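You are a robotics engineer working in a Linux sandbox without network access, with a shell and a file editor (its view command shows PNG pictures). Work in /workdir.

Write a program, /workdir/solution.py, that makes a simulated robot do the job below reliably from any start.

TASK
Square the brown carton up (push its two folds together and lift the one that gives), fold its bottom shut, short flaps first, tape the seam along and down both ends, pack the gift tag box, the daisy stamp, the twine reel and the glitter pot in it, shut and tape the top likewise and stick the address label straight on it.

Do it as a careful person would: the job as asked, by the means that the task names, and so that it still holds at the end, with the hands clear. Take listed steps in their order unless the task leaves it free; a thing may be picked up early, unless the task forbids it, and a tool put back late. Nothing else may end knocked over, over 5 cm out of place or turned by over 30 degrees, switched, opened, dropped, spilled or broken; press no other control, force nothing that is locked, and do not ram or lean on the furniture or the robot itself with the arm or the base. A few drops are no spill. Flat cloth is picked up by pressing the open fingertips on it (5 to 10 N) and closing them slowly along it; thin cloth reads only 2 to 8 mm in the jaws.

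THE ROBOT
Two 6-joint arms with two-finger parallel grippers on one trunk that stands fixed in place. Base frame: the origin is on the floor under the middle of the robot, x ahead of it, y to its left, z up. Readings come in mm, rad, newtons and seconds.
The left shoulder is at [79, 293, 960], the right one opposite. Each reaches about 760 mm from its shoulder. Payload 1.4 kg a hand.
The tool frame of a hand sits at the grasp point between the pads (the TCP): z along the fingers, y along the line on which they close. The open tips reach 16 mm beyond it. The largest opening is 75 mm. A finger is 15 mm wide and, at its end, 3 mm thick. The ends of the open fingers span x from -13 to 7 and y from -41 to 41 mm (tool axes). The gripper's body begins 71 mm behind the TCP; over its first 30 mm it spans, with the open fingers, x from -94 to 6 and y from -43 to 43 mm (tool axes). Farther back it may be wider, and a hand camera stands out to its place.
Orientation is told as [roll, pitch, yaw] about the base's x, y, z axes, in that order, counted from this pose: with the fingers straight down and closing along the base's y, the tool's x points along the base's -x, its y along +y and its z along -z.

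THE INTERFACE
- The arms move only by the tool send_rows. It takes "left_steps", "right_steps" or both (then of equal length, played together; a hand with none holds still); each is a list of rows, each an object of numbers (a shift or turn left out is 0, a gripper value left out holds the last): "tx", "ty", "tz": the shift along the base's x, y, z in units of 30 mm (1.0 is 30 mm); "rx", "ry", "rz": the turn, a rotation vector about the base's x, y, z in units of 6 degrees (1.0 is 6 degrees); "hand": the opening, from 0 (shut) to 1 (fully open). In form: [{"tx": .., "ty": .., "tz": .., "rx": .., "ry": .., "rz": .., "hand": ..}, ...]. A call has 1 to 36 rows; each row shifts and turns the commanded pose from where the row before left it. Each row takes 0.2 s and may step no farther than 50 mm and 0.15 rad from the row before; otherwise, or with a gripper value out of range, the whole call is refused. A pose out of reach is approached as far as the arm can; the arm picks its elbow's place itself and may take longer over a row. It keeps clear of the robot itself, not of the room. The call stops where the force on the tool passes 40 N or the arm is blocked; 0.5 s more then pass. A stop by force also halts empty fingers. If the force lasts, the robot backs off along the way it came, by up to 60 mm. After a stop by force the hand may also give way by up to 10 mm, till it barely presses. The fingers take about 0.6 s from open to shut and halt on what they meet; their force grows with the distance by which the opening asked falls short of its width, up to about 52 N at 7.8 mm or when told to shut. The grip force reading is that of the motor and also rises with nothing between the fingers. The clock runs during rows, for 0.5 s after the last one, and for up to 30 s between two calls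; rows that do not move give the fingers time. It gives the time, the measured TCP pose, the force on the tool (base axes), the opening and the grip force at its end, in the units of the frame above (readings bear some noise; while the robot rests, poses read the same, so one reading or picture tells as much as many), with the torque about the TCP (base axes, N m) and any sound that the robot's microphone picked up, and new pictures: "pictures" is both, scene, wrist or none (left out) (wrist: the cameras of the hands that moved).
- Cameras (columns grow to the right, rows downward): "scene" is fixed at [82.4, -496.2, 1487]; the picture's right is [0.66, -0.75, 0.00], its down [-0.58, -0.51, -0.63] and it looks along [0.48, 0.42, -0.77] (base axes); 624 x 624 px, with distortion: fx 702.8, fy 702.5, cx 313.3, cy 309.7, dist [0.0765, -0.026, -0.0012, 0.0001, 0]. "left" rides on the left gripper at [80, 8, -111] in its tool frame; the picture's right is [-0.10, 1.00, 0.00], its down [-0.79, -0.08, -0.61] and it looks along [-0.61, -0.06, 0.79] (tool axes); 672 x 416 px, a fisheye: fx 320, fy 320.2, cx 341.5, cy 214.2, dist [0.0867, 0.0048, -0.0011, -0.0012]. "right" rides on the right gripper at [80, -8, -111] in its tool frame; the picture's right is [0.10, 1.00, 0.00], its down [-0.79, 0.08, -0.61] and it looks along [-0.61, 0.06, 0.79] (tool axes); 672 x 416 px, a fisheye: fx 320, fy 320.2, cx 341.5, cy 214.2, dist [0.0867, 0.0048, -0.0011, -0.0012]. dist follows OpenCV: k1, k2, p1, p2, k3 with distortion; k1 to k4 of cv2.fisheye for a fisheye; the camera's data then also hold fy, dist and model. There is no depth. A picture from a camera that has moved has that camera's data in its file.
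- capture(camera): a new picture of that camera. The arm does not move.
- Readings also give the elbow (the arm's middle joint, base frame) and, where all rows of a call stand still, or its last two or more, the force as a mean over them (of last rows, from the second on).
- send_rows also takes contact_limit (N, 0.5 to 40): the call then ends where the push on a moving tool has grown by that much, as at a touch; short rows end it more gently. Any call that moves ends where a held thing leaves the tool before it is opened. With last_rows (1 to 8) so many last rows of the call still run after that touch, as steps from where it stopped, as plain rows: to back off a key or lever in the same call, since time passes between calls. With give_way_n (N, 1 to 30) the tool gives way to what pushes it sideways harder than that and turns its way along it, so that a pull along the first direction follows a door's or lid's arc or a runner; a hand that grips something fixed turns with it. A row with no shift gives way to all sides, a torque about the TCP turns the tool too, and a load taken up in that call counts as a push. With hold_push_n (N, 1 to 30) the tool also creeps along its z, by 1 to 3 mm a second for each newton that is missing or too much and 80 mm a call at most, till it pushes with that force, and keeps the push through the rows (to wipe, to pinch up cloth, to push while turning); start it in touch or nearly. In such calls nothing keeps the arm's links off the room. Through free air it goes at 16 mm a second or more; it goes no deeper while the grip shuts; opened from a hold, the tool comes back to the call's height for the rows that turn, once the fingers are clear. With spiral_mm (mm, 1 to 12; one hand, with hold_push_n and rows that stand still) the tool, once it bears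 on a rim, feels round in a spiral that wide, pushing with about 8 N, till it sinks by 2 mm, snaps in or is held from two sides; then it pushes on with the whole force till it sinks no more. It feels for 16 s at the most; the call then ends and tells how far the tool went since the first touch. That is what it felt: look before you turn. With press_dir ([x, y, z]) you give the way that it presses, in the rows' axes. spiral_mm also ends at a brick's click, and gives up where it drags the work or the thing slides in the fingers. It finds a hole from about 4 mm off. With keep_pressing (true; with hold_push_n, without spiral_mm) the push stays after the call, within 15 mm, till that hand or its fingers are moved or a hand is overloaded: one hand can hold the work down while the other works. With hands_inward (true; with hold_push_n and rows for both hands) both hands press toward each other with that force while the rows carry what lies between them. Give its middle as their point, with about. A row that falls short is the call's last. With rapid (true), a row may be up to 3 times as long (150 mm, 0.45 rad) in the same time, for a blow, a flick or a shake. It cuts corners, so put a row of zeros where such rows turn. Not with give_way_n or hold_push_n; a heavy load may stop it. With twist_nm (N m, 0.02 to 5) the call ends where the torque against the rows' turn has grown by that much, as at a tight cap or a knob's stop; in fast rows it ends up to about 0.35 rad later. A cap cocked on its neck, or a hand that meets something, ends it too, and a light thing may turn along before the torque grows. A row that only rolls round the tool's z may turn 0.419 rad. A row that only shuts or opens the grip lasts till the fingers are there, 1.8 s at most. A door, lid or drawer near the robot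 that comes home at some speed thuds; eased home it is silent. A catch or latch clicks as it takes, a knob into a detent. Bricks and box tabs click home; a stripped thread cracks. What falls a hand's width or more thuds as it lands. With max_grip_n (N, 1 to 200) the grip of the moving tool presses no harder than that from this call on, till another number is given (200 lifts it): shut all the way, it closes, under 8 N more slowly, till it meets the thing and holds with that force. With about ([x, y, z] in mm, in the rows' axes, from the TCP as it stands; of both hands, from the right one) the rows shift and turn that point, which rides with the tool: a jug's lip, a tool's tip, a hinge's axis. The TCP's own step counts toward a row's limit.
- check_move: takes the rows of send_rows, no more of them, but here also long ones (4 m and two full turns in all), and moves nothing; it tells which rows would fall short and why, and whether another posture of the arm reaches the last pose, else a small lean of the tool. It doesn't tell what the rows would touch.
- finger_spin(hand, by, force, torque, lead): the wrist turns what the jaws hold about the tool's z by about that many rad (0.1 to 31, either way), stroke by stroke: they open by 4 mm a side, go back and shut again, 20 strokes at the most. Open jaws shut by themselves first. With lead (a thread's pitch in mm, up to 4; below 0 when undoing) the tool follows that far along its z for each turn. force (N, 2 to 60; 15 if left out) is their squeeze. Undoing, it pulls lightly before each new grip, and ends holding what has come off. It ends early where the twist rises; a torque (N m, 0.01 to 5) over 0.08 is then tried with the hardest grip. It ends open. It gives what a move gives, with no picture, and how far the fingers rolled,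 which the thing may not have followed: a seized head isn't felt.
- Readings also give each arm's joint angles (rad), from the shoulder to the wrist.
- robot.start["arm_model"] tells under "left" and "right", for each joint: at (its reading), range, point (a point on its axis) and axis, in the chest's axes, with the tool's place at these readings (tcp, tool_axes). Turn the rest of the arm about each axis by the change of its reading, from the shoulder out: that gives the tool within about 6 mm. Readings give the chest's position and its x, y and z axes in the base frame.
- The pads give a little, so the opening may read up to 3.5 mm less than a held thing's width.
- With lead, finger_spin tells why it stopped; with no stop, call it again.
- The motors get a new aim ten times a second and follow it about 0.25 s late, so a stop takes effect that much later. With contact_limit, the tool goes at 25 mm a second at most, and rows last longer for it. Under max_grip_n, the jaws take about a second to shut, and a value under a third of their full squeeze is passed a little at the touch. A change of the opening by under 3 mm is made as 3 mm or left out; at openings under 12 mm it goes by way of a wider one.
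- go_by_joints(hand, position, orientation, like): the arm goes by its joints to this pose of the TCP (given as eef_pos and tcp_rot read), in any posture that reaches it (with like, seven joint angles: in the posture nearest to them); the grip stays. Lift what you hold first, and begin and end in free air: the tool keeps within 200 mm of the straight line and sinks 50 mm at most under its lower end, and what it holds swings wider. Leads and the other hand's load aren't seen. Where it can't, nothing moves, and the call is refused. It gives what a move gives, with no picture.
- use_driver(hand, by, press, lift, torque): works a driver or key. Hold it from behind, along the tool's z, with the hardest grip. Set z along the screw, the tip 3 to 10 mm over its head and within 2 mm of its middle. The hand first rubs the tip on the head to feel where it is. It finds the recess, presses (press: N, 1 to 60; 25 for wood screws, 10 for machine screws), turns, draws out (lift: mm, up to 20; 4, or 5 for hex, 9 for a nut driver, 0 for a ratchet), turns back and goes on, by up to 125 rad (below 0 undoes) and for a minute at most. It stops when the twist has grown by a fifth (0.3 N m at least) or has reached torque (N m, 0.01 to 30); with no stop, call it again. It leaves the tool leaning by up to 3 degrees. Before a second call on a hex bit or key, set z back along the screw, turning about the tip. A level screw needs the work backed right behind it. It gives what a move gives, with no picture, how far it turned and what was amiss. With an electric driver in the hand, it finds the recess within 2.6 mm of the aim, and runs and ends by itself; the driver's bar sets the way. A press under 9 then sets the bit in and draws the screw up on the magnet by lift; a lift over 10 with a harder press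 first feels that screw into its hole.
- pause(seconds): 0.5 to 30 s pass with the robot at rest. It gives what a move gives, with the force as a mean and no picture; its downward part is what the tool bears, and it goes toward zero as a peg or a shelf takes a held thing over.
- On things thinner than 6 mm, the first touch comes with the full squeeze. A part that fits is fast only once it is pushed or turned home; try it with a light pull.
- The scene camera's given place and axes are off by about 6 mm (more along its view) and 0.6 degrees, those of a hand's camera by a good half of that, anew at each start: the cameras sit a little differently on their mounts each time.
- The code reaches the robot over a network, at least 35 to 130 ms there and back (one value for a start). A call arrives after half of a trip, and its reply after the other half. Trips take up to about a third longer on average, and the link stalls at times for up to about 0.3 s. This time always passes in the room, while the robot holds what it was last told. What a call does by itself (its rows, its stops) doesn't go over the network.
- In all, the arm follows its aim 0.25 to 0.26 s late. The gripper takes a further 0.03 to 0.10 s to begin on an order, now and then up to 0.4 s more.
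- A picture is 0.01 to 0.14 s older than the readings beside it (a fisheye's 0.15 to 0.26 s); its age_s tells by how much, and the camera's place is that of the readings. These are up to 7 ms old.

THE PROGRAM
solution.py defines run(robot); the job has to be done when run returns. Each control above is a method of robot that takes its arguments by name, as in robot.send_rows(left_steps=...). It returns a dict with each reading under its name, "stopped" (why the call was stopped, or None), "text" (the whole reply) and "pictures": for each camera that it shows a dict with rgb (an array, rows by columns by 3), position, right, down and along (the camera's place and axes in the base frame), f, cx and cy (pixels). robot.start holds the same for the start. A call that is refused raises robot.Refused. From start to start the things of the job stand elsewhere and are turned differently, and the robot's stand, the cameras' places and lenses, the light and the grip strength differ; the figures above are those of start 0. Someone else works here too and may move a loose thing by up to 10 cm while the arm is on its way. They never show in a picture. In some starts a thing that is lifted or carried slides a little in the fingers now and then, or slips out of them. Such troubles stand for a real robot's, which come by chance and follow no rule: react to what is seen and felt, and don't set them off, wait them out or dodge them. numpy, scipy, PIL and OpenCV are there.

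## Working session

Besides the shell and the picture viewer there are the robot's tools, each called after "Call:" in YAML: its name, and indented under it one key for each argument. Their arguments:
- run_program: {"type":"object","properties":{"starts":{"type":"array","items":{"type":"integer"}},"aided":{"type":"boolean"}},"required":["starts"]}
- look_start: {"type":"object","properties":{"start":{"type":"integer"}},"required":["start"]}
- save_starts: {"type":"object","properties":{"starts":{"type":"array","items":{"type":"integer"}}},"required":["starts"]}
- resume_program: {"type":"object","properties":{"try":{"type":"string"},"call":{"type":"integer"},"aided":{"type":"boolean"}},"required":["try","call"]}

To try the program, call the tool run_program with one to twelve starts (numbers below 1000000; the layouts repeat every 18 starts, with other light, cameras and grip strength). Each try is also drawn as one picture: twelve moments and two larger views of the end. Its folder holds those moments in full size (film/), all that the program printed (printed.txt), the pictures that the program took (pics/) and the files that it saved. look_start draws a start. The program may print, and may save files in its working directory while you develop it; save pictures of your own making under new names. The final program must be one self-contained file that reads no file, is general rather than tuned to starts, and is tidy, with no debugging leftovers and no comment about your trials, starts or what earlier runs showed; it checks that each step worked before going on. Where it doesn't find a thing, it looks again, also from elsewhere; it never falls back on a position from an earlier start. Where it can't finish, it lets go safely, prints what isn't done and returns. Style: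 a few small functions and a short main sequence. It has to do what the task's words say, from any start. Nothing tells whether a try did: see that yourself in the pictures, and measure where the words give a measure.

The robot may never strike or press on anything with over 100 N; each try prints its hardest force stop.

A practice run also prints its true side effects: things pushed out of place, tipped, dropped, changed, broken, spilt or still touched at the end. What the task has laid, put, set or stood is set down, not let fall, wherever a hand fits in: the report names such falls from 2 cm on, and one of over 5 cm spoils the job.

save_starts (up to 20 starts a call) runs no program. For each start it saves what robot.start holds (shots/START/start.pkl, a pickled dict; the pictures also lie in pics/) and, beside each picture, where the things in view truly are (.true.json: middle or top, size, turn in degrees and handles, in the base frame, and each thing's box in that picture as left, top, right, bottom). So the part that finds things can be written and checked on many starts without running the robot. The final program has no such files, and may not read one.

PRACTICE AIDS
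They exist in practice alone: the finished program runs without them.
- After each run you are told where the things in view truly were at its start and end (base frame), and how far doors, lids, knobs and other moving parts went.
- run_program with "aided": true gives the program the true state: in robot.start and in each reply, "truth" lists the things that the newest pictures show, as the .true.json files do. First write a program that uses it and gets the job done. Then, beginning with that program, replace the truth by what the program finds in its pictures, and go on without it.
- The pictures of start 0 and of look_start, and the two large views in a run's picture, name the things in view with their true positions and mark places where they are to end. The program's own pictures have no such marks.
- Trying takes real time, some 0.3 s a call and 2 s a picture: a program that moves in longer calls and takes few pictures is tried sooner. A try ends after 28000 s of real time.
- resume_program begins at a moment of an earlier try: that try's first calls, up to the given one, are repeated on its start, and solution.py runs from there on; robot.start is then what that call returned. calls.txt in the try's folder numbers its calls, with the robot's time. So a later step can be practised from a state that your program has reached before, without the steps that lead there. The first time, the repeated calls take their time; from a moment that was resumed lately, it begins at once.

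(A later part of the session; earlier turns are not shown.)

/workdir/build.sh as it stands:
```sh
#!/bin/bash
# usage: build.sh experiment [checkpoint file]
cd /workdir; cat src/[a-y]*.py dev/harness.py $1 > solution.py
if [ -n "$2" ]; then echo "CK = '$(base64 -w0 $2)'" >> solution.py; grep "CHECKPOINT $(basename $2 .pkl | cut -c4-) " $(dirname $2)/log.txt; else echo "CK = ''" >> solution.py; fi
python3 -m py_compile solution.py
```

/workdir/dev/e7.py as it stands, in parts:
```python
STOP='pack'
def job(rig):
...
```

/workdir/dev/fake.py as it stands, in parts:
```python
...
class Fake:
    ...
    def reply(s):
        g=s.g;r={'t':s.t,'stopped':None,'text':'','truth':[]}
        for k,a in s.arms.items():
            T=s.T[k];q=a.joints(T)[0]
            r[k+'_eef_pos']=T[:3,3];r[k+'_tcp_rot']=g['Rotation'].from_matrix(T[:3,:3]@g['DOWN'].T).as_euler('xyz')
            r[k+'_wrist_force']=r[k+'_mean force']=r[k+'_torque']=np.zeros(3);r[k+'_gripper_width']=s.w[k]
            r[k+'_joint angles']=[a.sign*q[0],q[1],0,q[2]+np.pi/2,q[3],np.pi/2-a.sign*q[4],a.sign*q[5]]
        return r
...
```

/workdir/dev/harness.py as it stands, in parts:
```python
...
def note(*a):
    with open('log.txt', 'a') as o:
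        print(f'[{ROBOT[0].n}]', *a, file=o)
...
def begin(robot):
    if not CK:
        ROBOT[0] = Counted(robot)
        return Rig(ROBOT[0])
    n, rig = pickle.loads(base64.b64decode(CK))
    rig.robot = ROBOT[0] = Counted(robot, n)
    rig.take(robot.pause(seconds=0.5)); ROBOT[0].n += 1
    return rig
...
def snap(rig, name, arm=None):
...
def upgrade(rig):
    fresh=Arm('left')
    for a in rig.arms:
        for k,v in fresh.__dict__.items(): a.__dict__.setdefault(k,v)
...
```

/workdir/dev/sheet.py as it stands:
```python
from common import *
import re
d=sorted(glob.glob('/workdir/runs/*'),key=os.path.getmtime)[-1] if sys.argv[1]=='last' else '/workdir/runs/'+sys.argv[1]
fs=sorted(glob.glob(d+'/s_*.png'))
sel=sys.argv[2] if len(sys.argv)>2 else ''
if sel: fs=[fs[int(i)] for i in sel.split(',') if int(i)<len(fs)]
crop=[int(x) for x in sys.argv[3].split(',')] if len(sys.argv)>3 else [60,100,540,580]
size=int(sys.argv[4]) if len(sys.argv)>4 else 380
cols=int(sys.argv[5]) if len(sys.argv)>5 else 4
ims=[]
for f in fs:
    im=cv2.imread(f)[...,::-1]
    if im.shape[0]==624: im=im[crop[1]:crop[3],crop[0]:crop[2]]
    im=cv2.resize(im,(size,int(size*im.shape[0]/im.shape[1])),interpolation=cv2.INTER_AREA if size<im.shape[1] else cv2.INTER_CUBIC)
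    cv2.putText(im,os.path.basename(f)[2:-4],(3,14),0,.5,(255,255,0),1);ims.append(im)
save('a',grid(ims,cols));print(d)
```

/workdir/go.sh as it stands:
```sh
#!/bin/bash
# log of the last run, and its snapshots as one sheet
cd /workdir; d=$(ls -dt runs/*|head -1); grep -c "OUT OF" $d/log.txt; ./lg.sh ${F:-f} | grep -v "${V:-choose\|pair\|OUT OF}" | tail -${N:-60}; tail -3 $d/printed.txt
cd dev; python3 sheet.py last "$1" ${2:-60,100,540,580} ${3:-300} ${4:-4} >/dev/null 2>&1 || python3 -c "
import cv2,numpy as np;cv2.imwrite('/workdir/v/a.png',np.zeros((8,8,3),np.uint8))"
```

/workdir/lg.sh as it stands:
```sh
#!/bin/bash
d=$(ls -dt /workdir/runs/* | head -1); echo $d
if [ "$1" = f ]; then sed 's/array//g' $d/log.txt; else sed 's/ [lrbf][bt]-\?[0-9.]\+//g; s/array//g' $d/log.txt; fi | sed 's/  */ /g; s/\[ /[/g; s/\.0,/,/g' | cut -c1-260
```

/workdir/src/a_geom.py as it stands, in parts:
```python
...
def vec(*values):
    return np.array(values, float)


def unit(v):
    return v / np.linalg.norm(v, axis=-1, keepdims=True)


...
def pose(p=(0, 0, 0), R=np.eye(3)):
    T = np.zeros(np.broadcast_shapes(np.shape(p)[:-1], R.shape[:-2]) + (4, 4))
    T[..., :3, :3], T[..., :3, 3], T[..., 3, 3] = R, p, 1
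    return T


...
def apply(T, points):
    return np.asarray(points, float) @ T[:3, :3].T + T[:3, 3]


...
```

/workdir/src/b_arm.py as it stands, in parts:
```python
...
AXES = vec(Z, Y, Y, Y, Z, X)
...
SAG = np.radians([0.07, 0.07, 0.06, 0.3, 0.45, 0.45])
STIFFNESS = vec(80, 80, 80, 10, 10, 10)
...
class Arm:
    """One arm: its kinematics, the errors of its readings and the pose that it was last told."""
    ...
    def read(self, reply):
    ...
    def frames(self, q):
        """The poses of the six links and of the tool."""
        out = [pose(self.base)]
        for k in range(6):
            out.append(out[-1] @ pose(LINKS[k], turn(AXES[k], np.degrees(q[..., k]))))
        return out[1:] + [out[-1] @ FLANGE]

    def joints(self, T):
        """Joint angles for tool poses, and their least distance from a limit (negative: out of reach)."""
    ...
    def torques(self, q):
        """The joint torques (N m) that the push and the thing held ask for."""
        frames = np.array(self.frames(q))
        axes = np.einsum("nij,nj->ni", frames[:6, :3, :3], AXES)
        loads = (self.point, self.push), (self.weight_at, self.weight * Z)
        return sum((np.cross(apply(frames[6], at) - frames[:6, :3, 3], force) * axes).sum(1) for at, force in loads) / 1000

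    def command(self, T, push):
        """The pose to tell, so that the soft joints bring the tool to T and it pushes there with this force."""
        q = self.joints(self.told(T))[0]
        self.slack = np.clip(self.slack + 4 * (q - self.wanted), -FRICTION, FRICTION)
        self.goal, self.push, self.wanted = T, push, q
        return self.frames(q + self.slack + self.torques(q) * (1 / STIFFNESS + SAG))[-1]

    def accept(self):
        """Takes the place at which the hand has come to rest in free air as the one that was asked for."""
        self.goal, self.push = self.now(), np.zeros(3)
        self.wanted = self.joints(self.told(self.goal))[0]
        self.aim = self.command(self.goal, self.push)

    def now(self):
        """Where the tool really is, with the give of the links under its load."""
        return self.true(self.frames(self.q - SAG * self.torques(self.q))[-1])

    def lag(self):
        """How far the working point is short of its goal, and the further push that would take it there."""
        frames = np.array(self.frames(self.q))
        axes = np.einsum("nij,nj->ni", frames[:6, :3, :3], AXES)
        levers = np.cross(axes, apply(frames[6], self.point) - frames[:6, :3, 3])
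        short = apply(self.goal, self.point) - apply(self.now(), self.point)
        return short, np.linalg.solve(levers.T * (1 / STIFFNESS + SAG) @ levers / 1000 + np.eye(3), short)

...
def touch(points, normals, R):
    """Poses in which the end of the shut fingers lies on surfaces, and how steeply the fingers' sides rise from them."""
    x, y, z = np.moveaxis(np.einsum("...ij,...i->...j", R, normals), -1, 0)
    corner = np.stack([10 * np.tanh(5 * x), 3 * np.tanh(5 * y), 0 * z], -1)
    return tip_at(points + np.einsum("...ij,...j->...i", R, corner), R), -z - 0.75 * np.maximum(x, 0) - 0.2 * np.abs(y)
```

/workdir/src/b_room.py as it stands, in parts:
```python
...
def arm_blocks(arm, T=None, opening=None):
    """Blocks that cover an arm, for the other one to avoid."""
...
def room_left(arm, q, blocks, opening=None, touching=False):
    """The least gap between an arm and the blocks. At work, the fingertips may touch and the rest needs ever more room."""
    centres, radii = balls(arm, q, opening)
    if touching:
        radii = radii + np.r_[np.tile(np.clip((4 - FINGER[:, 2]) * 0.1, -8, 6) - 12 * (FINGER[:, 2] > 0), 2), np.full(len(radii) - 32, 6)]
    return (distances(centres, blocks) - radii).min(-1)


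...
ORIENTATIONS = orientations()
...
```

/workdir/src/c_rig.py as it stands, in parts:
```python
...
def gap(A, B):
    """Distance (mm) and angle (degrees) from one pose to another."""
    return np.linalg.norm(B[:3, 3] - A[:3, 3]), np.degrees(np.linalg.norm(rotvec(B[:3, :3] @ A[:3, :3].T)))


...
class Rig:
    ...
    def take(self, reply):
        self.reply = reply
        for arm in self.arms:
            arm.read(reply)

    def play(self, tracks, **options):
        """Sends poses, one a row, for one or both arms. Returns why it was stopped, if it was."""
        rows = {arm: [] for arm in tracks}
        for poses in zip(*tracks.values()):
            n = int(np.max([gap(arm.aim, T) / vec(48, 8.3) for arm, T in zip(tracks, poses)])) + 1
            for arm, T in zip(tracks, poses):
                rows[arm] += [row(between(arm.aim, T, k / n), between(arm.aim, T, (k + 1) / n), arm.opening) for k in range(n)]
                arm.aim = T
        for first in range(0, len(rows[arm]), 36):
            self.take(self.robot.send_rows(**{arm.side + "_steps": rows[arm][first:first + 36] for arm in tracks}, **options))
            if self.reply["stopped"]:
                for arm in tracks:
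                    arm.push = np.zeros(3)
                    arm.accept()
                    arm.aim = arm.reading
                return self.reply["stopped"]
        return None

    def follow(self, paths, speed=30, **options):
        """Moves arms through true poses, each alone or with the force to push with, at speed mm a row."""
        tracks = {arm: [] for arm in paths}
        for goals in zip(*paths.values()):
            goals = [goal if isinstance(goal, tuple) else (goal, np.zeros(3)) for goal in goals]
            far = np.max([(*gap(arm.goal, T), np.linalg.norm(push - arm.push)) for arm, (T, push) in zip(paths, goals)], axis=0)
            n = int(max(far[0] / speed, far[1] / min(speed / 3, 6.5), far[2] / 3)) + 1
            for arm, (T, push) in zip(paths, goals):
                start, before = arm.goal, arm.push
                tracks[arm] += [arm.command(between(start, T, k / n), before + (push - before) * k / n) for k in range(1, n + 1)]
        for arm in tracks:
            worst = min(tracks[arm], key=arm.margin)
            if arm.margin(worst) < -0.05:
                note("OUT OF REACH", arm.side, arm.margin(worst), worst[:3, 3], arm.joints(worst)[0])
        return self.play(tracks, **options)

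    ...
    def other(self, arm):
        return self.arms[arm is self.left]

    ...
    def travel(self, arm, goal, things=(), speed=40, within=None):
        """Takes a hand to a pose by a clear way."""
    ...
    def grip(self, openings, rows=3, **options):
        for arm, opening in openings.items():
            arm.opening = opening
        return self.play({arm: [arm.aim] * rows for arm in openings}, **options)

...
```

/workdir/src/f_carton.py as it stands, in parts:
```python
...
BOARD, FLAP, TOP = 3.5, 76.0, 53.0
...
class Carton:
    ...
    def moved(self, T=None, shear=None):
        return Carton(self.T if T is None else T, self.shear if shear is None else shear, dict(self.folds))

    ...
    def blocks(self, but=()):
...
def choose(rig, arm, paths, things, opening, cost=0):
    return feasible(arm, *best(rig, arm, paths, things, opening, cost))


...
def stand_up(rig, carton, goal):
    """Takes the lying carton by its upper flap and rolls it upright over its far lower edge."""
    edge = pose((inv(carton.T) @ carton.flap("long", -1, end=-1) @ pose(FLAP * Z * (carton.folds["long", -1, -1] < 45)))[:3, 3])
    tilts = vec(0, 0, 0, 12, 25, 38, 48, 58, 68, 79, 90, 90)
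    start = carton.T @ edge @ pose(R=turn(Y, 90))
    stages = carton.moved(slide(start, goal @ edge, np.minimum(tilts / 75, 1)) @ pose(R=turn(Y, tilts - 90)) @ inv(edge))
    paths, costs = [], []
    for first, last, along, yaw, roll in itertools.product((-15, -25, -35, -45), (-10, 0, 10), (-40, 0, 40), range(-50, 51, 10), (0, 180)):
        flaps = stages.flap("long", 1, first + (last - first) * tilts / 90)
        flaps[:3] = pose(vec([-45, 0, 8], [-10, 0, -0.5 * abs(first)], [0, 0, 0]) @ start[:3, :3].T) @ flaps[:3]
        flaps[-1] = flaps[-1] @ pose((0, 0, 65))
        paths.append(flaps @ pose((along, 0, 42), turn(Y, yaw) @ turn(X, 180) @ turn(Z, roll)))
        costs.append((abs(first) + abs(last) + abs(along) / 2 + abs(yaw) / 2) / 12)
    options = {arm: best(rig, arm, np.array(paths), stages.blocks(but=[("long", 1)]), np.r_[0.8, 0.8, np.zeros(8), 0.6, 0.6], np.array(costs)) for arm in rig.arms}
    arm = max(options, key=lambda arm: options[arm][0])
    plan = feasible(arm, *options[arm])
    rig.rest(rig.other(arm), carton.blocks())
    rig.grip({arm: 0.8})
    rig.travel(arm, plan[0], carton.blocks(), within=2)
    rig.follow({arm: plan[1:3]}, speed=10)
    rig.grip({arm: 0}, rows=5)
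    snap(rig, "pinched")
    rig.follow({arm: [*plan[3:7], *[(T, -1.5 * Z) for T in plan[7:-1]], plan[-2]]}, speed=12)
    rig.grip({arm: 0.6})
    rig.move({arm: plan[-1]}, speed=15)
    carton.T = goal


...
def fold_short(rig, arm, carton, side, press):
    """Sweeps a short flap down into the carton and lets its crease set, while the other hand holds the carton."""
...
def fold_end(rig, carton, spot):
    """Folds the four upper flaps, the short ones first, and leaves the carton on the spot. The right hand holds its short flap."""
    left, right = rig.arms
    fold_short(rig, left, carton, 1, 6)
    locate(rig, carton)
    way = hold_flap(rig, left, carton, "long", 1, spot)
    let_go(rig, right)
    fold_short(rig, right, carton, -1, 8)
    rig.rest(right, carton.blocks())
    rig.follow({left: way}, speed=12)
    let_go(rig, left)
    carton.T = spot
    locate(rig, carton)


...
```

```bash
cd /workdir && grep -l "was blocked" runs/*/trace.txt; grep -h "was blocked" runs/*/trace.txt | cut -c1-330; sed -n 174,177p runs/060_start16/calls.txt | cut -c1-600; cat dev/t38.py
```

```text
runs/007_start16/trace.txt
runs/025_start16/trace.txt
runs/031_start16/trace.txt
runs/035_start16/trace.txt
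runs/043_start16/trace.txt
runs/047_start16/trace.txt
runs/052_start16/trace.txt
runs/054_start16/trace.txt
runs/058_start16/trace.txt
runs/060_start16/trace.txt
62 t=83.2 send_rows [('left_steps', 1), ('right_steps', 1)] stopped=stopped in row 1 (right hand): the arm was blocked (hand on something outside); the commanded pose is now the measured one L [417.6, -24.3, 761.1] F[-0.1, 0.5, -0.8] w0.0 R [448.1, -419.7, 803.3] F[3.1, -2.7, 2.6] w75.1 
169 t=247.8 send_rows [('right_steps', 36)] stopped=stopped in row 9 (right hand): the arm was blocked (forearm on the robot's body); the commanded pose is now the measured one R [102.8, 186.0, 1439.9] F[0.4, 0.5, 0.0] w75.1 right hand out of reach, approached as far as the arm can: row 8 (row 8: the arm would meet the robot's b
60 t=84.1 send_rows [('left_steps', 10)] stopped=stopped in row 10 (left hand): the arm was blocked (hand on something outside); the commanded pose is now the measured one L [399.1, -46.4, 768.3] F[-1.2, 2.2, 2.8] w0.0 stops so far: 1 | stopped in row 10 (left hand): the arm was blocked (hand on something outside); the commanded
69 t=95.3 send_rows [('left_steps', 20), ('right_steps', 20)] stopped=stopped in row 10 (right hand): the arm was blocked; the commanded pose is now the measured one L [412.8, -31.1, 762.3] F[-2.6, 3.0, 0.3] w0.0 R [425.0, -395.9, 769.3] F[0.5, -0.7, 0.7] w0.0 stops so far: 1 | stopped in row 10 (right hand): the arm was blocked
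196 t=281.4 send_rows [('left_steps', 3), ('right_steps', 3)] stopped=stopped in row 3 (left hand): the arm was blocked; the commanded pose is now the measured one L [321.9, -112.4, 987.2] F[-0.4, -1.2, 1.3] w0.0 R [422.4, -125.2, 992.6] F[-1.8, 0.5, 2.6] w0.0 stops so far: 1 | stopped in row 3 (left hand): the arm was blocked; 
181 t=274.9 send_rows [('left_steps', 1), ('right_steps', 1)] stopped=stopped in row 1 (right hand): the arm was blocked (hand on something outside); the commanded pose is now the measured one L [283.2, -149.7, 967.2] F[0.6, -2.8, 0.8] w0.0 R [471.6, -129.0, 990.5] F[0.3, -1.0, 1.3] w0.0 stops so far: 1 | stopped in row 1 (right
196 t=301.5 send_rows [('left_steps', 27)] stopped=stopped in row 27 (left hand): the arm was blocked; the commanded pose is now the measured one L [348.4, 377.6, 1030.8] F[-1.0, -0.9, -0.6] w0.0 the left forearm leant on something, up to 19 N | stops so far: 1 | stopped in row 27 (left hand): the arm was blocked; the commanded 
250 t=390.4 send_rows [('right_steps', 10), ('left_steps', 10)] stopped=stopped in row 10 (left hand): the arm was blocked (hand on something outside); the commanded pose is now the measured one L [382.6, -104.4, 943.8] F[-0.4, 0.0, 2.4] w74.4 R [405.5, -120.7, 1093.2] F[-0.2, 0.2, -0.3] w21.8 the left forearm leant on something
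247 t=397.0 send_rows [('left_steps', 5)] stopped=stopped in row 5 (left hand): the arm was blocked (hand on something outside); the commanded pose is now the measured one L [495.3, -74.3, 943.6] F[1.7, -0.6, 3.4] w75.1 stops so far: 1 | stopped in row 5 (left hand): the arm was blocked (hand on something outside); the commanded
176 t=261.6 send_rows [('right_steps', 2), ('left_steps', 2)] stopped=stopped in row 2 (left hand): the arm was blocked; the commanded pose is now the measured one L [494.9, -56.2, 984.7] F[-0.5, 0.3, 0.5] w2.6 R [439.2, -175.6, 888.4] F[0.3, 1.2, 0.7] w0.0 stops so far: 1 | stopped in row 2 (left hand): the arm was blocked; the
174 259.0 s send_rows
175 259.9 s send_rows
176 261.6 s send_rows
177 261.7 s capture
from common import *
g=load();globals().update(g)
for run,k,side,F in (('060_start16',1,'left',(0,-.5,-15)),('058_start16',5,'left',(0,-2,-22)),('058_start16',3,'left',(0,-.5,-15)),('058_start16',2,'right',(0,0,-13)),('053_start16',2,'left',(0,0,-20)),('053_start16',2,'left',(0,-5,-22))):
    v=snapview(View,run,k);T,q,w=v.info['arms'][side];a=Arm(side);a.push=vec(*F)
    tau=a.torques(q);dq=tau*(1/STIFFNESS+SAG)
    print(run,k,'tau',tau,'dq',dq,'gap',np.round(gap(a.frames(q)[-1],a.frames(q+dq)[-1]),1),'q',np.degrees(q).round())
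```

```bash
cd /workdir/dev && cat >> t38.py <<'EOF'
    o='right' if side=='left' else 'left'; b=Arm(o); To,qo,wo=v.info['arms'][o]
    print('    room real %.0f cmd %.0f'%tuple(room_left(a,x,arm_blocks(b,To,wo/75),w/75) for x in (q,q+dq)), 'cmd pos',a.frames(q+dq)[-1][:3,3], 'cmd q',np.degrees(q+dq).round())
EOF
python3 t38.py; sed -n 240,248p ../runs/058_start16/trace.txt | cut -c1-300; grep -n "^24[0-7] " ../runs/058_start16/trace.txt | cut -c1-300; grep "^24[5-9] \|^250 " ../runs/054_start16/trace.txt | cut -c1-500
```

```text
060_start16 1 tau [-0.22  8.2   5.74  1.96  0.96 -0.04] dq [-0.    0.11  0.08  0.21  0.1  -0.  ] gap [124.6  23.6] q [-31.  37. -24.  34. -38.  38.]
    room real 62 cmd 60 cmd pos [449.97 -12.28 877.53] cmd q [-31.  44. -20.  46. -32.  38.]
058_start16 5 tau [-0.9  12.44  8.66  3.21 -0.75 -0.12] dq [-0.01  0.17  0.12  0.34 -0.08 -0.01] gap [196.9  36.1] q [-43.  37. -15.  21.  11.  -5.]
    room real 136 cmd 181 cmd pos [390.1   -0.8  793.87] cmd q [-44.  47.  -9.  41.   6.  -6.]
058_start16 3 tau [-0.22  8.07  5.68  1.9   0.94 -0.03] dq [-0.    0.11  0.08  0.2   0.1  -0.  ] gap [121.3  23. ] q [-31.  36. -22.  34. -36.  37.]
    room real 52 cmd 60 cmd pos [443.29  -5.76 874.69] cmd q [-31.  42. -17.  46. -30.  37.]
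058_start16 2 tau [0.   5.02 4.79 1.57 0.1  0.02] dq [0.   0.07 0.06 0.17 0.01 0.  ] gap [82.7 17.2] q [13.  4. 21. 28. -3.  1.]
    room real 42 cmd 52 cmd pos [ 387.06 -231.9   899.03] cmd q [13.  8. 25. 38. -3.  1.]
053_start16 2 tau [ 0.    9.88  7.14  2.15  0.96 -0.  ] dq [ 0.    0.14  0.1   0.23  0.1  -0.  ] gap [138.1  26.9] q [-46.  31.  -9.  35. -25.  33.]
    room real 183 cmd 222 cmd pos [324.5  -19.03 830.43] cmd q [-46.  39.  -4.  48. -19.  33.]
053_start16 2 tau [-1.58 10.74  6.91  1.55  0.56 -0.01] dq [-0.02  0.15  0.09  0.16  0.06 -0.  ] gap [130.4  23.4] q [-46.  31.  -9.  35. -25.  33.]
    room real 183 cmd 211 cmd pos [322.12 -40.13 827.92] cmd q [-47.  40.  -4.  44. -22.  33.]
183:240 t=389.1 send_rows [('left_steps', 4)] stopped=None L [484.8, -73.0, 966.2] F[-1.4, 1.2, 0.5] w75.1 
184:241 t=390.0 send_rows [('left_steps', 1)] stopped=None L [485.0, -73.0, 966.3] F[-0.4, -0.2, 2.5] w75.1 
185:242 t=391.0 send_rows [('left_steps', 1)] stopped=None L [486.2, -75.0, 967.6] F[-2.0, 1.7, 0.0] w75.1 
186:243 t=392.0 send_rows [('left_steps', 2)] stopped=None L [484.5, -69.1, 947.6] F[3.3, -2.1, 6.2] w75.1 
187:244 t=392.9 send_rows [('left_steps', 1)] stopped=None L [486.4, -69.8, 946.9] F[-3.2, 3.4, 3.8] w75.1 
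188:245 t=393.8 send_rows [('left_steps', 1)] stopped=None L [486.7, -70.7, 947.5] F[1.2, -0.6, 4.9] w75.1 
189:246 t=394.8 send_rows [('left_steps', 2)] stopped=None L [485.1, -72.5, 936.1] F[0.8, 0.2, 11.9] w75.1 
190:247 t=397.0 send_rows [('left_steps', 5)] stopped=stopped in row 5 (left hand): the arm was blocked (hand on something outside); the commanded pose is now the measured one L [495.3, -74.3, 943.6] F[1.7, -0.6, 3.4] w75.1 stops so far: 1 | stopped in row 5 (left hand): the arm was blocked (hand on
245 t=383.0 send_rows [('right_steps', 4), ('left_steps', 4)] stopped=None L [375.8, -95.9, 927.6] F[0.8, -1.5, 23.8] w73.6 R [412.9, -190.8, 1098.5] F[-1.7, -1.1, 1.6] w21.8 heard: rip
246 t=383.0 capture [('camera', 'scene')] stopped=None  
247 t=384.3 pause [('seconds', 0.5)] stopped=None  
248 t=384.3 capture [('camera', 'left')] stopped=None  
249 t=387.0 send_rows [('right_steps', 9), ('left_steps', 9)] stopped=None L [375.8, -95.9, 927.5] F[0.8, -0.6, 24.0] w73.6 R [408.8, -151.8, 1094.1] F[-0.6, -3.3, 1.4] w21.8 
250 t=390.4 send_rows [('right_steps', 10), ('left_steps', 10)] stopped=stopped in row 10 (left hand): the arm was blocked (hand on something outside); the commanded pose is now the measured one L [382.6, -104.4, 943.8] F[-0.4, 0.0, 2.4] w74.4 R [405.5, -120.7, 1093.2] F[-0.2, 0.2, -0.3] w21.8 the left forearm leant on something, up to 7 N | heard: rip | stops so far: 1 | stopped in row 10 (left hand): the arm was blocked (hand on something outside); the commanded pose is now the measured one
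```

```bash
cd /workdir && cat > dev/e8.py <<'EOF'
STOP=''
def run(robot):
    rig=begin(robot); upgrade(rig); L,R=rig.arms; c=rig.carton
    def show(tag,s):
        note(tag,'gap %.0f %.0f'%gap(L.aim,L.reading),'dq',((L.joints(L.aim)[0]-L.q)*100).round(),'F',L.force,np.array(rig.reply['left_torque'])*10,(s or '')[:80])
    locate(rig,c)
    rig.grip({L:0})
    shut=c.moved(); shut.folds["long",1,1]=shut.folds["long",-1,1]=90
    for want in (30,45,60):
        axes = ORIENTATIONS[touch(Z, Z, ORIENTATIONS)[1] > 0.2]
        paths = touch(apply(c.T, vec(0,20,TOP) + vec(70,30,0)[:, None] * Z), Z, axes[:, None])[0]
        lean=np.degrees(np.arccos(-axes[:,2,2]))
        plan=choose(rig,L,paths,shut.blocks(),1,np.abs(lean-want))
        rig.grip({L:1})
        rig.travel(L,plan[0],c.blocks(),within=2); rig.follow({L:[(plan[1],-2*Z),(plan[2],-6*Z)]},speed=10)
        T=plan[2]
        for f in range(8,30,2):
            s=rig.follow({L:[(T,-f*Z)]})
            if f>10 or s: show(f'{want} f{f}',s)
            if s: break
            if f>=12:
                s=rig.play({L:[L.aim]*8})
                if s: show('  still',s); break
        if s: note(rig.reply['text'][-700:])
        snap(rig,'p')
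        rig.follow({L:[T,plan[0]]}); L.accept()
EOF
./build.sh dev/e8.py runs/058_start16/ck_tape.pkl
```

```text
[234] CHECKPOINT tape t 369.4
```

Call:
resume_program:
  try: "runs/058_start16"
  call: 234
  aided: true

```text
start 16: the program ran to its end; ended at 421 s after 38 calls; force stops 0; side effects: order gun is still touched; picture: runs/062_start16/film.png
truly, at the start (base frame, mm): brown carton middle [425.0, -140.0, 742.0], turned -90.0 degrees; gift tag box middle [422.0, 160.0, 758.0], turned -90.0 degrees; brown carton inside top [380.0, -140.0, 818.0], turned -90.0 degrees; daisy stamp middle [338.0, 83.0, 756.0], turned -90.0 degrees; twine reel middle [338.0, 167.0, 761.0], turned -90.0 degrees; glitter pot middle [422.0, 75.0, 761.0], turned -90.0 degrees; address label middle [579.0, 105.0, 815.0], turned -90.0 degrees; brown carton left bottom flap middle [340.0, -110.0, 748.0], turned to 0.0 degrees (shut 90.0, open 0.0); brown carton front bottom flap middle [336.0, -140.0, 742.0], turned to 0.0 degrees (shut 90.0, open 0.0); picking tray middle [380.0, 125.0, 746.0], turned -90.0 degrees; brown carton left wall middle [425.0, -110.0, 748.0], turned to 2.0 degrees (shut 90.0, open 0.0); brown carton back bottom flap middle [336.0, -290.0, 751.0], turned to 0.0 degrees (shut 90.0, open 0.0); brown carton left top flap middle [510.0, -110.0, 748.0], turned to 0.0 degrees (shut 90.0, open 0.0); brown carton back wall middle [425.0, -290.0, 751.0], turned to 178.0 degrees (shut 90.0, open 0.0); brown carton front top flap middle [514.0, -140.0, 742.0], turned to 0.0 degrees (shut 90.0, open 0.0); brown carton right bottom flap middle [340.0, -320.0, 744.0], turned to -0.0 degrees (shut 90.0, open 0.0)
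truly, at the end (base frame, mm): brown carton middle [445.0, -169.0, 866.0], turned -24.0 degrees; gift tag box middle [422.0, 162.0, 758.0], turned -90.0 degrees; brown carton inside top [477.0, -99.0, 911.0], turned -24.0 degrees; daisy stamp middle [338.0, 85.0, 756.0], turned -90.0 degrees; twine reel middle [338.0, 169.0, 761.0], turned -90.0 degrees; glitter pot middle [422.0, 77.0, 761.0], turned -90.0 degrees; address label middle [579.0, 105.0, 815.0], turned -90.0 degrees; brown carton back bottom flap middle [502.0, -59.0, 940.0], turned to 53.2 degrees (shut 90.0, open 0.0); blue tape gun middle [408.0, -490.0, 783.0], turned 45.0 degrees; brown carton left bottom flap middle [417.0, -73.0, 914.0], turned to 89.3 degrees (shut 90.0, open 0.0); brown carton front bottom flap middle [447.0, -165.0, 955.0], turned to 7.1 degrees (shut 90.0, open 0.0); brown carton right bottom flap middle [543.0, -127.0, 913.0], turned to 89.9 degrees (shut 90.0, open 0.0); brown carton back wall middle [514.0, -31.0, 866.0], turned to 92.6 degrees (shut 90.0, open 0.0); brown carton left wall middle [382.0, -56.0, 866.0], turned to 87.4 degrees (shut 90.0, open 0.0); brown carton right wall middle [577.0, -144.0, 866.0], turned to 87.4 degrees (shut 90.0, open 0.0); brown carton back top flap middle [515.0, -31.0, 778.0], turned to -0.7 degrees (shut 90.0, open 0.0)
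truly, parts that move: brown carton left bottom flap turns from 90 (shut) to 0 (open) degrees: 0 at the start, 0 to 144.1 on the way, 89.3 at the end; brown carton front bottom flap turns from 90 (shut) to 0 (open) degrees: 0 at the start, -2.8 to 23.7 on the way, 7.1 at the end; brown carton left wall turns from 90 (shut) to 0 (open) degrees: 2 at the start, 2 to 91.3 on the way, 87.4 at the end; brown carton back bottom flap turns from 90 (shut) to 0 (open) degrees: 0 at the start, -2 to 90.3 on the way, 53.2 at the end; brown carton left top flap turns from 90 (shut) to 0 (open) degrees: 0 at the start, -0.7 to 0 on the way, -0.3 at the end; brown carton back wall turns from 90 (shut) to 0 (open) degrees: 178 at the start, 88.7 to 178 on the way, 92.6 at the end; brown carton front top flap turns from 90 (shut) to 0 (open) degrees: 0 at the start, -0.5 to 1.4 on the way, 1.4 at the end; brown carton right bottom flap turns from 90 (shut) to 0 (open) degrees: -0 at the start, -0 to 150.4 on the way, 89.9 at the end
```

```bash
cd /workdir && ./go.sh "" 100,60,560,520 330 3
```

```text
0
/workdir/runs/062_start16
[236] locate [501.2 -82.6 866. ] h 61.0 shear -2.6 moved 0.0 0.0 tilt 90
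[246] 30 f12 gap 97 18 dq [1. 10. 4. 17. 1. -1.] F [-3.4 1. 9.4] [1.1 -2.7 -0.5] 
[248] 30 f14 gap 113 21 dq [1. 11. 6. 20. 1. -1.] F [-1. -1.3 12.4] [2.2 -3.2 -0.1] 
[250] 30 f16 gap 0 0 dq [0. -0. -0. 0. -0. 0.] F [-0.4 0.1 1.6] [1. -0.7 0.3] stopped in row 1 (left hand): the arm was blocked (hand on something outside); t
[250] ngles: [0.707, 0.693, 0, 1.176, 0.499, 1.491, -0.136]
left_elbow: [203, 177.9, 1163.1]
right_eef_pos: [401.9, -513.6, 786.3]
right_tcp_rot: [-0.075, -0.018, -2.326]
right_wrist_force: [0, 0.4, -2.8]
right_torque: [-0.16, 0.13, 0.02]
right_gripper_width: 21.8
right_grasp_force: 52.2
right_joint angles: [-0.663, 0.74, 0, 1.604, 0.873, 1.581, 1.665]
right_elbow: [216, -422, 1154.9]
left joints allow a turn about the tool's z of: [1.92, -2.269]
chest position: [0, -0.1, 960.1]
chest axes: [[1, 0, 0.0], [0, 1, 0.0001], [0, -0.0001, 1.0]]
stops so far: 1
stopped in row 1 (left hand): the arm was blocked (hand on something outside); the commanded pose is now the measured one
[251] p ([479, -151, 866.0], -29, 90) lb89 bb82 fb8 rb90 lt-0 lw87 bw93 rw87 | L [493. -83.6 928.3] [-0.4 0.1 1.6] R [387.2 -529. 770.3] [0. 0.4 -2.8]
[259] 45 f12 gap 0 0 dq [0. 0. 0. -0. 0. -0.] F [-0.2 -0.2 -0.2] [-0.4 -1.1 -0.1] stopped in row 1 (left hand): the arm was blocked (hand on something outside); t
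[259] gles: [0.651, 0.569, 0, 1.475, 0.159, 1.302, -0.344]
left_elbow: [188.9, 202.1, 1181.9]
right_eef_pos: [396.1, -516.5, 781.8]
right_tcp_rot: [-0.082, -0.054, -2.323]
right_wrist_force: [0.5, 0.1, -1.9]
right_torque: [-0.15, 0.18, 0.0]
right_gripper_width: 21.8
right_grasp_force: 51.7
right_joint angles: [-0.663, 0.747, 0, 1.607, 0.874, 1.616, 1.665]
right_elbow: [217, -422.9, 1154.0]
left joints allow a turn about the tool's z of: [1.745, -2.443]
chest position: [0, -0.1, 960.1]
chest axes: [[1, 0, 0.0], [0, 1, 0.0001], [0, -0.0001, 1.0]]
stops so far: 2
stopped in row 1 (left hand): the arm was blocked (hand on something outside); the commanded pose is now the measured one
[260] p ([471, -147, 866.0], -28, 90) bb74 lb92 fb8 rb90 bt2 bw93 lw87 rw87 | L [497.8 -79.1 932.9] [-0.2 -0.2 -0.2] R [381.2 -532.4 765.8] [0.5 0.1 -1.9]
[268] 60 f12 gap 105 18 dq [0. 9. 6. 16. -10. -3.] F [0.9 -1.3 14.1] [4.9 -0.7 -0.5] 
[270] 60 f14 gap 0 0 dq [0. -0. 0. -0. -0. 0.] F [-0.1 -0.4 1.4] [0.6 -1.5 0.5] stopped in row 1 (left hand): the arm was blocked (hand on something outside); t
[270] eft_joint angles: [0.89, 0.651, 0, 1.431, 0.18, 2.34, 0.468]
left_elbow: [172.9, 159.9, 1170.0]
right_eef_pos: [393.3, -517.1, 779.3]
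right_tcp_rot: [-0.087, -0.068, -2.322]
right_wrist_force: [-0.5, 0.1, -1.0]
right_torque: [0.02, -0.11, 0.0]
right_gripper_width: 21.8
right_grasp_force: 51.7
right_joint angles: [-0.663, 0.75, 0, 1.611, 0.874, 1.63, 1.665]
right_elbow: [218, -422.9, 1153.1]
left joints allow a turn about the tool's z of: [2.618, -1.571]
chest position: [0, -0, 960.1]
chest axes: [[1, 0, 0.0], [0, 1, 0.0], [0, 0, 1.0]]
stops so far: 3
stopped in row 1 (left hand): the arm was blocked (hand on something outside); the commanded pose is now the measured one
[271] p ([453, -160, 866.0], -25, 90) bb58 lb90 rb90 fb7 bt1 bw93 lw87 rw87 | L [496.2 -62.7 930.2] [-0.1 -0.4 1.4] R [378. -533.2 763.5] [-0.5 0.1 -1. ]
```

View /workdir/v/a.png

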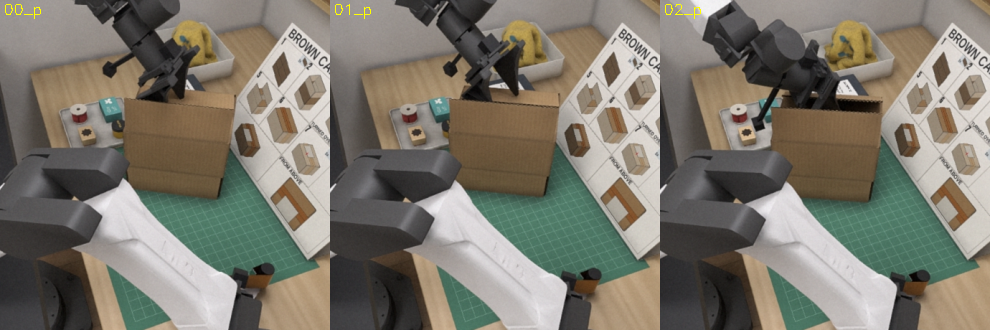

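```bash
cd /workdir && python3 - <<'EOF'
import re
p='src/b_arm.py';s=open(p).read()
s=s.replace('''        self.goal, self.push, self.wanted = T, push, q
        return self.frames(q + self.slack + self.torques(q) * (1 / STIFFNESS + SAG))[-1]
''','''        self.goal, self.push, self.wanted = T, push, q
        if push.any():
            self.push = push * min(self.strength(q, unit(push)) / np.linalg.norm(push), 1)
        return self.frames(q + self.slack + self.torques(q) * (1 / STIFFNESS + SAG))[-1]

    def levers(self, q, point):
        """How a point of the tool moves (mm) as each joint turns."""
        frames = np.stack(self.frames(q), -3)
        axes = np.einsum("...nij,nj->...ni", frames[..., :6, :3, :3], AXES)
        return np.cross(axes, (frames[..., 6:, :3, :3] @ point + frames[..., 6:, :3, 3]) - frames[..., :6, :3, 3])

    def strength(self, q, way):
        """The hardest push (N) for which the hand does not trail its command so far that the arm counts as blocked."""
        turns = self.levers(q, self.point) @ way * (1 / STIFFNESS + SAG) / 1000
        give = np.linalg.norm(np.einsum("...n,...ni->...i", turns, self.levers(q, np.zeros(3))), axis=-1)
        return 68 / np.maximum(give - 2.5, 2.3)
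''')
s=s.replace('''        frames = np.array(self.frames(self.q))
        axes = np.einsum("nij,nj->ni", frames[:6, :3, :3], AXES)
        levers = np.cross(axes, apply(frames[6], self.point) - frames[:6, :3, 3])
        short''','''        levers = self.levers(self.q, self.point)
        short''')
s=s.replace('''        frames = np.array(self.frames(q))
        axes = np.einsum("nij,nj->ni", frames[:6, :3, :3], AXES)
        loads = (self.point, self.push), (self.weight_at, self.weight * Z)
        return sum((np.cross(apply(frames[6], at) - frames[:6, :3, 3], force) * axes).sum(1) for at, force in loads) / 1000
''','''        return (self.levers(q, self.point) @ self.push + self.levers(q, self.weight_at) @ Z * self.weight) / 1000
''')
open(p,'w').write(s)
p='src/c_rig.py';s=open(p).read()
s=s.replace('''                for arm in tracks:
                    arm.push = np.zeros(3)''','''                for arm in self.arms:
                    arm.push = np.zeros(3)''')
s=s.replace('''            start, before = arm.goal, arm.push
                tracks''','''            start, before = arm.goal, arm.push
                tracks''')
open(p,'w').write(s)
p='src/f_carton.py';s=open(p).read()
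s=s.replace('''    rig.travel(arm, plan[0], carton.blocks(), within=2)
    pushes = -carton''','''    rig.travel(arm, plan[0], carton.blocks(), within=2)
    other.goal = pose(other.now()[2, 3] * Z - other.goal[2, 3] * Z) @ other.goal
    pushes = -carton''')
open(p,'w').write(s)
EOF
sed -i "s/STOP='pack'/STOP='tape'/" dev/e7.py; ./build.sh dev/e7.py runs/058_start16/ck_fold.pkl
```

```text
[104] CHECKPOINT fold t 168.5
```

Call:
resume_program:
  try: "runs/058_start16"
  call: 104
  aided: true

```text
start 16: the program ran to its end; ended at 288 s after 86 calls; force stops 0; side effects: none; picture: runs/063_start16/film.png
truly, at the start (base frame, mm): brown carton middle [425.0, -140.0, 742.0], turned -90.0 degrees; gift tag box middle [422.0, 160.0, 758.0], turned -90.0 degrees; brown carton inside top [380.0, -140.0, 818.0], turned -90.0 degrees; daisy stamp middle [338.0, 83.0, 756.0], turned -90.0 degrees; twine reel middle [338.0, 167.0, 761.0], turned -90.0 degrees; glitter pot middle [422.0, 75.0, 761.0], turned -90.0 degrees; address label middle [579.0, 105.0, 815.0], turned -90.0 degrees; brown carton left bottom flap middle [340.0, -110.0, 748.0], turned to 0.0 degrees (shut 90.0, open 0.0); brown carton front bottom flap middle [336.0, -140.0, 742.0], turned to 0.0 degrees (shut 90.0, open 0.0); picking tray middle [380.0, 125.0, 746.0], turned -90.0 degrees; brown carton left wall middle [425.0, -110.0, 748.0], turned to 2.0 degrees (shut 90.0, open 0.0); brown carton back bottom flap middle [336.0, -290.0, 751.0], turned to 0.0 degrees (shut 90.0, open 0.0); brown carton left top flap middle [510.0, -110.0, 748.0], turned to 0.0 degrees (shut 90.0, open 0.0); brown carton back wall middle [425.0, -290.0, 751.0], turned to 178.0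 degrees (shut 90.0, open 0.0); brown carton front top flap middle [514.0, -140.0, 742.0], turned to 0.0 degrees (shut 90.0, open 0.0); brown carton right bottom flap middle [340.0, -320.0, 744.0], turned to -0.0 degrees (shut 90.0, open 0.0)
truly, at the end (base frame, mm): brown carton middle [292.0, -280.0, 866.0], turned -86.0 degrees; gift tag box middle [422.0, 161.0, 758.0], turned -90.0 degrees; brown carton inside top [369.0, -274.0, 911.0], turned -86.0 degrees; daisy stamp middle [338.0, 84.0, 756.0], turned -90.0 degrees; twine reel middle [338.0, 168.0, 761.0], turned -90.0 degrees; glitter pot middle [422.0, 76.0, 761.0], turned -90.0 degrees; address label middle [579.0, 105.0, 815.0], turned -90.0 degrees; brown carton left bottom flap middle [361.0, -181.0, 951.0], turned to 1.4 degrees (shut 90.0, open 0.0); brown carton left wall middle [361.0, -180.0, 866.0], turned to 80.4 degrees (shut 90.0, open 0.0); brown carton right bottom flap middle [378.0, -377.0, 948.0], turned to 25.1 degrees (shut 90.0, open 0.0); brown carton front bottom flap middle [292.0, -280.0, 955.0], turned to 0.1 degrees (shut 90.0, open 0.0); brown carton right wall middle [376.0, -393.0, 866.0], turned to 80.4 degrees (shut 90.0, open 0.0); brown carton back bottom flap middle [447.0, -293.0, 955.0], turned to -3.0 degrees (shut 90.0, open 0.0); brown carton left top flap middle [361.0, -180.0, 782.0], turned to -0.6 degrees (shut 90.0, open 0.0); brown carton back wall middle [445.0, -293.0, 866.0], turned to 99.6 degrees (shut 90.0, open 0.0); label feeder middle [605.0, 105.0, 777.0], turned -90.0 degrees
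truly, parts that move: brown carton left bottom flap turns from 90 (shut) to 0 (open) degrees: 0 at the start, 0 to 13.3 on the way, 1.4 at the end; brown carton front bottom flap turns from 90 (shut) to 0 (open) degrees: 0 at the start, 0 to 0.1 on the way, 0.1 at the end; brown carton left wall turns from 90 (shut) to 0 (open) degrees: 2 at the start, 2 to 87.1 on the way, 80.4 at the end; brown carton back bottom flap turns from 90 (shut) to 0 (open) degrees: 0 at the start, -9.7 to 1.7 on the way, -3 at the end; brown carton left top flap turns from 90 (shut) to 0 (open) degrees: 0 at the start, -0.7 to 0 on the way, -0.6 at the end; brown carton back wall turns from 90 (shut) to 0 (open) degrees: 178 at the start, 92.9 to 178 on the way, 99.6 at the end; brown carton front top flap turns from 90 (shut) to 0 (open) degrees: 0 at the start, 0 to 1.1 on the way, 1.1 at the end; brown carton right bottom flap turns from 90 (shut) to 0 (open) degrees: -0 at the start, -1.9 to 64.8 on the way, 25.1 at the end
```

```bash
cd /workdir && N=45 ./go.sh "" 100,60,560,520 330 3
```

```text
0
/workdir/runs/063_start16
[105] CHECKPOINT fold t 0
[105] smooth left 14.2 [9.3 5.3 6.9 7.1 7.2 7.3 7.5 7.2 6.3 4.4 2.5 4.5 4.3] along [-6.3 -76.3 -64.3 5.9 -33.7 -94. ] cam [1. 94.2 -33.7]
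[105] smooth left 19.1 [9.3 5.4 6.9 7.2 7.1 7.4 7.5 6.9 5.6 4. 1. 5.9 7.5] along [-6.3 -76.3 -64.3 5.9 -33.7 -94. ] cam [-49. 81. -32.1]
[105] smooth left 16.6 [9.9 5.7 7.3 7.6 7.3 7.5 7.8 7.4 6.7 5.8 4. 5.9 2.6] along [18.8 -74.3 -64.3 26.2 -22. -94. ] cam [-22.1 93.4 -28. ]
[109] [341, -119, 868.0] -79.0 91 lw86 l [-0.3 -0.4 -2.3] [0. 0. 0.] r [-1.6 -1.2 -1.8] [-0.3 2. -6. ]
[112] [305, -129, 868.0] -59.0 91 lw66 l [1.7 2.8 2.9] [0.4 -3.9 -0.7] r [-1. -6.2 -2.2] [-0.9 4.5 -6.5]
[115] [303, -134, 870.0] -57.0 90 lw63 l [8.1 -1.8 -4.9] [2.4 -5.4 -3.8] r [-2.5 -0.6 -2.3] [-1. 3.3 -7. ]
[118] [309, -145, 866.0] -58.0 90 rb3 lw61 l [2.4 -6.4 -1.3] [3.5 -7.7 -6.5] r [-5.5 13.9 -1.8] [-2.6 5.7 -6.9]
[121] [281, -140, 867.0] -42.0 90 lw51 l [-5.8 7.2 9.8] [0.9 -1.7 -0.1] r [1. -14.6 -2. ] [-3. 3.6 -6.9]
[124] [285, -143, 872.0] -45.0 89 rb2 lw53 l [-0.9 -0.6 3.7] [-0.5 1.4 2.3] r [0.2 -3.3 -1.6] [-2.2 -1.4 -7.5]
[127] [285, -147, 875.0] -45.0 87 rb6 lw52 l [-0.4 -3.5 1. ] [-0.4 1.3 1.9] r [-0.1 3.5 -1.4] [-1.5 -2.3 -8.4]
[130] [277, -157, 875.0] -39.0 86 rb6 bb-2 lw46 l [0.3 -2.3 0.3] [-0.2 -0.2 -1.2] r [-0.1 3.7 -1.6] [-0.9 -2.2 -9.3]
[133] [278, -156, 875.0] -40.0 86 rb6 bb-3 lw47 l [0.3 -1.3 2.3] [-0.3 0. 0.9] r [-0.1 3.5 -1.9] [-0.2 -1.6 -10.5]
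[136] [274, -161, 874.0] -36.0 86 rb7 bb-3 lw43 l [-0.8 -0.7 -3.7] [-0.1 -0.5 -0.9] r [0. 3.5 -1.6] [0.5 -0.8 -11.7]
[138] folded ([274, -161, 874.0], -36, 86) rb7 bb-3 fb0 lb1 bt-2 lt-1 rw43 bw137 lw43 | L [397.5 -47.5 871.9] [0.4 0.7 2. ] R [441.3 -217.1 959.4] [-1.4 0.3 9. ]
[140] locate [327.3 -98.9 868. ] h 47.0 shear 0.0 moved 84.9 36.0 tilt 90
[147] smooth right 16.2 [2.8 3.9 5. 5.9 6.3 6. 6.4 6.4 6.7 6.5 4.6 6.5 6.2] along [0. 50. -86.6 26.2 -22. -94. ] cam [-66.1 66.8 -34.1]
[147] smooth right 19.1 [8.4 5.4 5.9 6.5 6.9 7.1 7.1 7. 7.2 6.1 3.3 4.1 7.6] along [18.8 74.3 -64.3 50. 0. -86.6] cam [-61.2 70.7 -35.4]
[147] smooth right 23.8 [2.9 3.8 4.9 5.8 5.7 4.8 5. 4.3 5. 5.1 0.8 4.7 5. ] along [0. 50. -86.6 5.9 -33.7 -94. ] cam [-69.9 65.8 -28. ]
[153] [283, -162, 866.0] -46.0 90 rb7 lw60 r [-5. -3.1 -9.1] [-1.9 1. -3.3] l [6.4 -6.1 22.8] [0.3 -0.1 -1.2]
[156] [276, -166, 866.0] -49.0 90 rb20 bb-4 lw73 r [8.5 -8.5 -8. ] [-2.8 0.7 -7.3] l [0.2 -1.2 15.1] [1.4 -1. -2.1]
[159] [276, -166, 866.0] -49.0 90 rb24 bb-5 lw73 r [-0.2 -4.7 -11.7] [-2.1 0.8 -8.9] l [3.3 -3.6 17.8] [1.1 -0.9 -2.1]
[162] [276, -167, 866.0] -50.0 90 bb-10 rb37 lw74 r [-4. -5.4 -6.9] [-2.5 0.1 -9.8] l [3.6 -3.9 18.6] [0.8 -0.7 -1.9]
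[165] [287, -181, 866.0] -58.0 90 bb-3 rb64 lw86 r [6.3 3.9 12.9] [-0.7 -0.6 -5.3] l [4.3 -5.4 19.4] [0.3 -0.2 -1.8]
[168] [288, -180, 866.0] -58.0 90 bb-3 rb33 lw86 r [-1.1 3.2 4.3] [-0.2 0. -1.3] l [6.6 -6.8 22.1] [-0.2 0.3 -1.6]
[171] [288, -180, 866.0] -58.0 90 bb-3 rb33 lw86 r [-1.3 0.9 1.7] [-0.4 0.1 0.3] l [7.3 -8.4 23.4] [-0.7 0.8 -1.4]
[174] [288, -180, 866.0] -58.0 90 bb-3 rb33 lw86 r [-2.3 1.1 -0.8] [-0.1 -0.2 0.1] l [9.1 -9.1 24.1] [-1. 1. -1.1]
[177] [290, -179, 866.0] -58.0 90 lb4 bb-3 rb33 lw86 r [-3.1 -5.3 -11.6] [1.2 -1.4 -4.6] l [10.3 -11.7 26. ] [-1.4 1.5 -1.1]
[180] [301, -181, 866.0] -58.0 90 lb4 bb-3 rb32 bt5 lw85 r [-11.2 -12.4 -24.2] [3.1 -3.3 -9.2] l [10.9 -11.5 26.2] [-1.8 1.9 -1. ]
[182] folded ([301, -182, 866.0], -58, 90) lb5 bb-3 rb32 fb0 bt5 lt-1 bw95 lw85 rw85 | L [339. -3.4 934.4] [1.2 -1.1 -0.6] R [387.8 -131.2 886.7] [-4.4 7.2 21.8]
[189] locate [359.4 -289.5 866. ] h 4.0 shear -9.6 moved 187.2 47.3 tilt 90
[189] CHECKPOINT long t 287.2
[189] smooth left 161.2 [2.5 1.1 2.4 3.6 2.7 1. 1.9 -6.2 1.9 4.7] along [43.2 -83.4 -34.2 -6.4 -93.8 -34.2] cam [-88.6 21.1 -41.3]
[189] TROUBLE the left hand cannot get at its work
[190] trouble ([292, -280, 866.0], -86, 90) lb1 rb25 fb0 bb-3 lt-1 lw80 rw80 bw100 | L [454. -31.4 1012.2] [0.7 -0.2 -0.9] R [175.4 -497.4 1015.7] [1.9 -1.3 1.5]
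```

View /workdir/v/a.png

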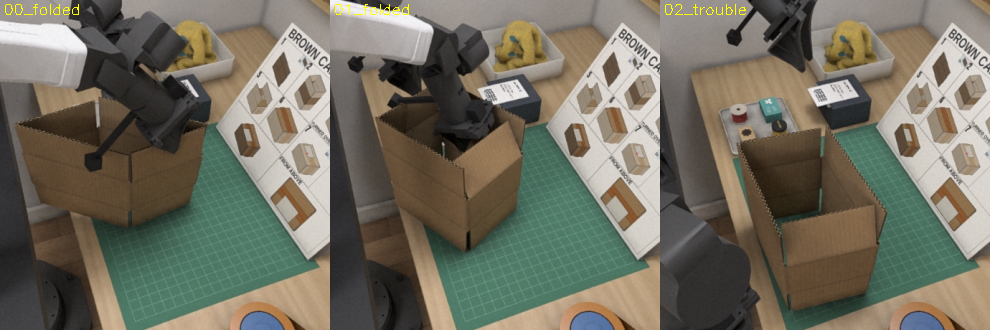

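```bash
cd /workdir && grep -A12 "CHECKPOINT fold" runs/060_start16/log.txt | cut -c1-200 | sed 's/  */ /g' | grep -v smooth; grep -B4 "CHECKPOINT fold" runs/058_start16/log.txt | cut -c1-200| sed 's/  */ /g'; python3 - <<'EOF'
p='src/f_carton.py';s=open(p).read()
s=s.replace('''    other.goal = pose(other.now()[2, 3] * Z - other.goal[2, 3] * Z) @ other.goal
''','')
s=s.replace("fold_short(rig, left, carton, 1, 6)","fold_short(rig, left, carton, 1, 12)").replace("fold_short(rig, right, carton, -1, 8)","fold_short(rig, right, carton, -1, 10)")
open(p,'w').write(s)
EOF
./build.sh dev/e7.py runs/058_start16/ck_fold.pkl
```

```text
[105] CHECKPOINT fold t 0
[110] [344.0, -122.0, 866.0] -79.0 90 lw87 l [-0.2 0.1 -1.1] [ 0.2 -0.4 -0.4] r [-4.5 0.1 -7.1] [-0.2 2. -7.7]
[113] [344.0, -122.0, 866.0] -79.0 90 lb14 lw87 l [-0.6 -1.6 2.1] [ 0.6 -4.4 -1.2] r [-4.2 -0.4 -7.1] [ -0.5 5.8 -10.5]
[116] [344.0, -122.0, 866.0] -79.0 90 lb34 lw87 l [ 2.2 -2.1 4.7] [ 0.9 -5. -1.6] r [-5.3 -0.3 -8.2] [ -0.2 5.8 -12.9]
[119] [345.0, -122.0, 866.0] -79.0 90 lb52 lw86 l [-1.4 -1.3 3.4] [ 1.1 -6. -1.4] r [-5.5 -0. -8. ] [ -0.3 5.3 -12.9]
[122] [345.0, -122.0, 866.0] -79.0 90 lb63 lw86 l [-0.3 5. -6. ] [ 1. -4.3 -2.7] r [-5.8 -0.1 -7.9] [ -0.4 4.4 -13. ]
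[125] [346.0, -122.0, 866.0] -79.0 90 lb78 fb-3 lw87 l [-1.6 5.3 -6.1] [ 1. -2.6 -5.5] r [-5.4 -0.2 -7.7] [ -0.4 3.2 -13. ]
[128] [346.0, -122.0, 866.0] -80.0 90 lb108 lw87 l [ 1.6 -3.2 9.5] [ 0.1 -0.2 -4.1] r [-5.8 -0.9 -8.1] [ -0.3 1.8 -13. ]
[131] [346.0, -122.0, 866.0] -80.0 90 lb115 lw87 l [ 0.5 -1.6 0.3] [ 0.2 0.6 -3.2] r [-5.5 -0.3 -7.4] [ -0.3 0.4 -13. ]
[134] [346.0, -122.0, 866.0] -80.0 90 lb133 lw87 l [ 0.3 -1.8 2.8] [ 0. 1.6 -1.2] r [-5.6 -0.1 -7.5] [ -0.3 -0.4 -13. ]
[88] choose left 22 of 660 mark 2.2 cost 7.6 along [ 42.7 -26.1 -86.6] cam [-73.9 45.1 -50. ]
[88] choose right 68 of 660 mark 5.3 cost 7.2 along [ 54.9 -33.5 -76.6] cam [-65.4 39.9 -64.3]
[99] over ([352.0, -155.0, 875.0], -103.0, 91) rb-4 lb-4 fb0 bb-0 rt1 lt-1 rw135 lw135 bw45 | L [443.3 3.9 972.7] [-6.4 5.3 -3.2] R [ 400.8 -212.8 965.5] [ 2.1 1.6 -3. ]
[104] locate [ 411. -113.2 867. ] h 11.0 shear -2.9 moved 4.1 2.7 tilt 90
[104] CHECKPOINT fold t 168.5
[104] CHECKPOINT fold t 168.5
```

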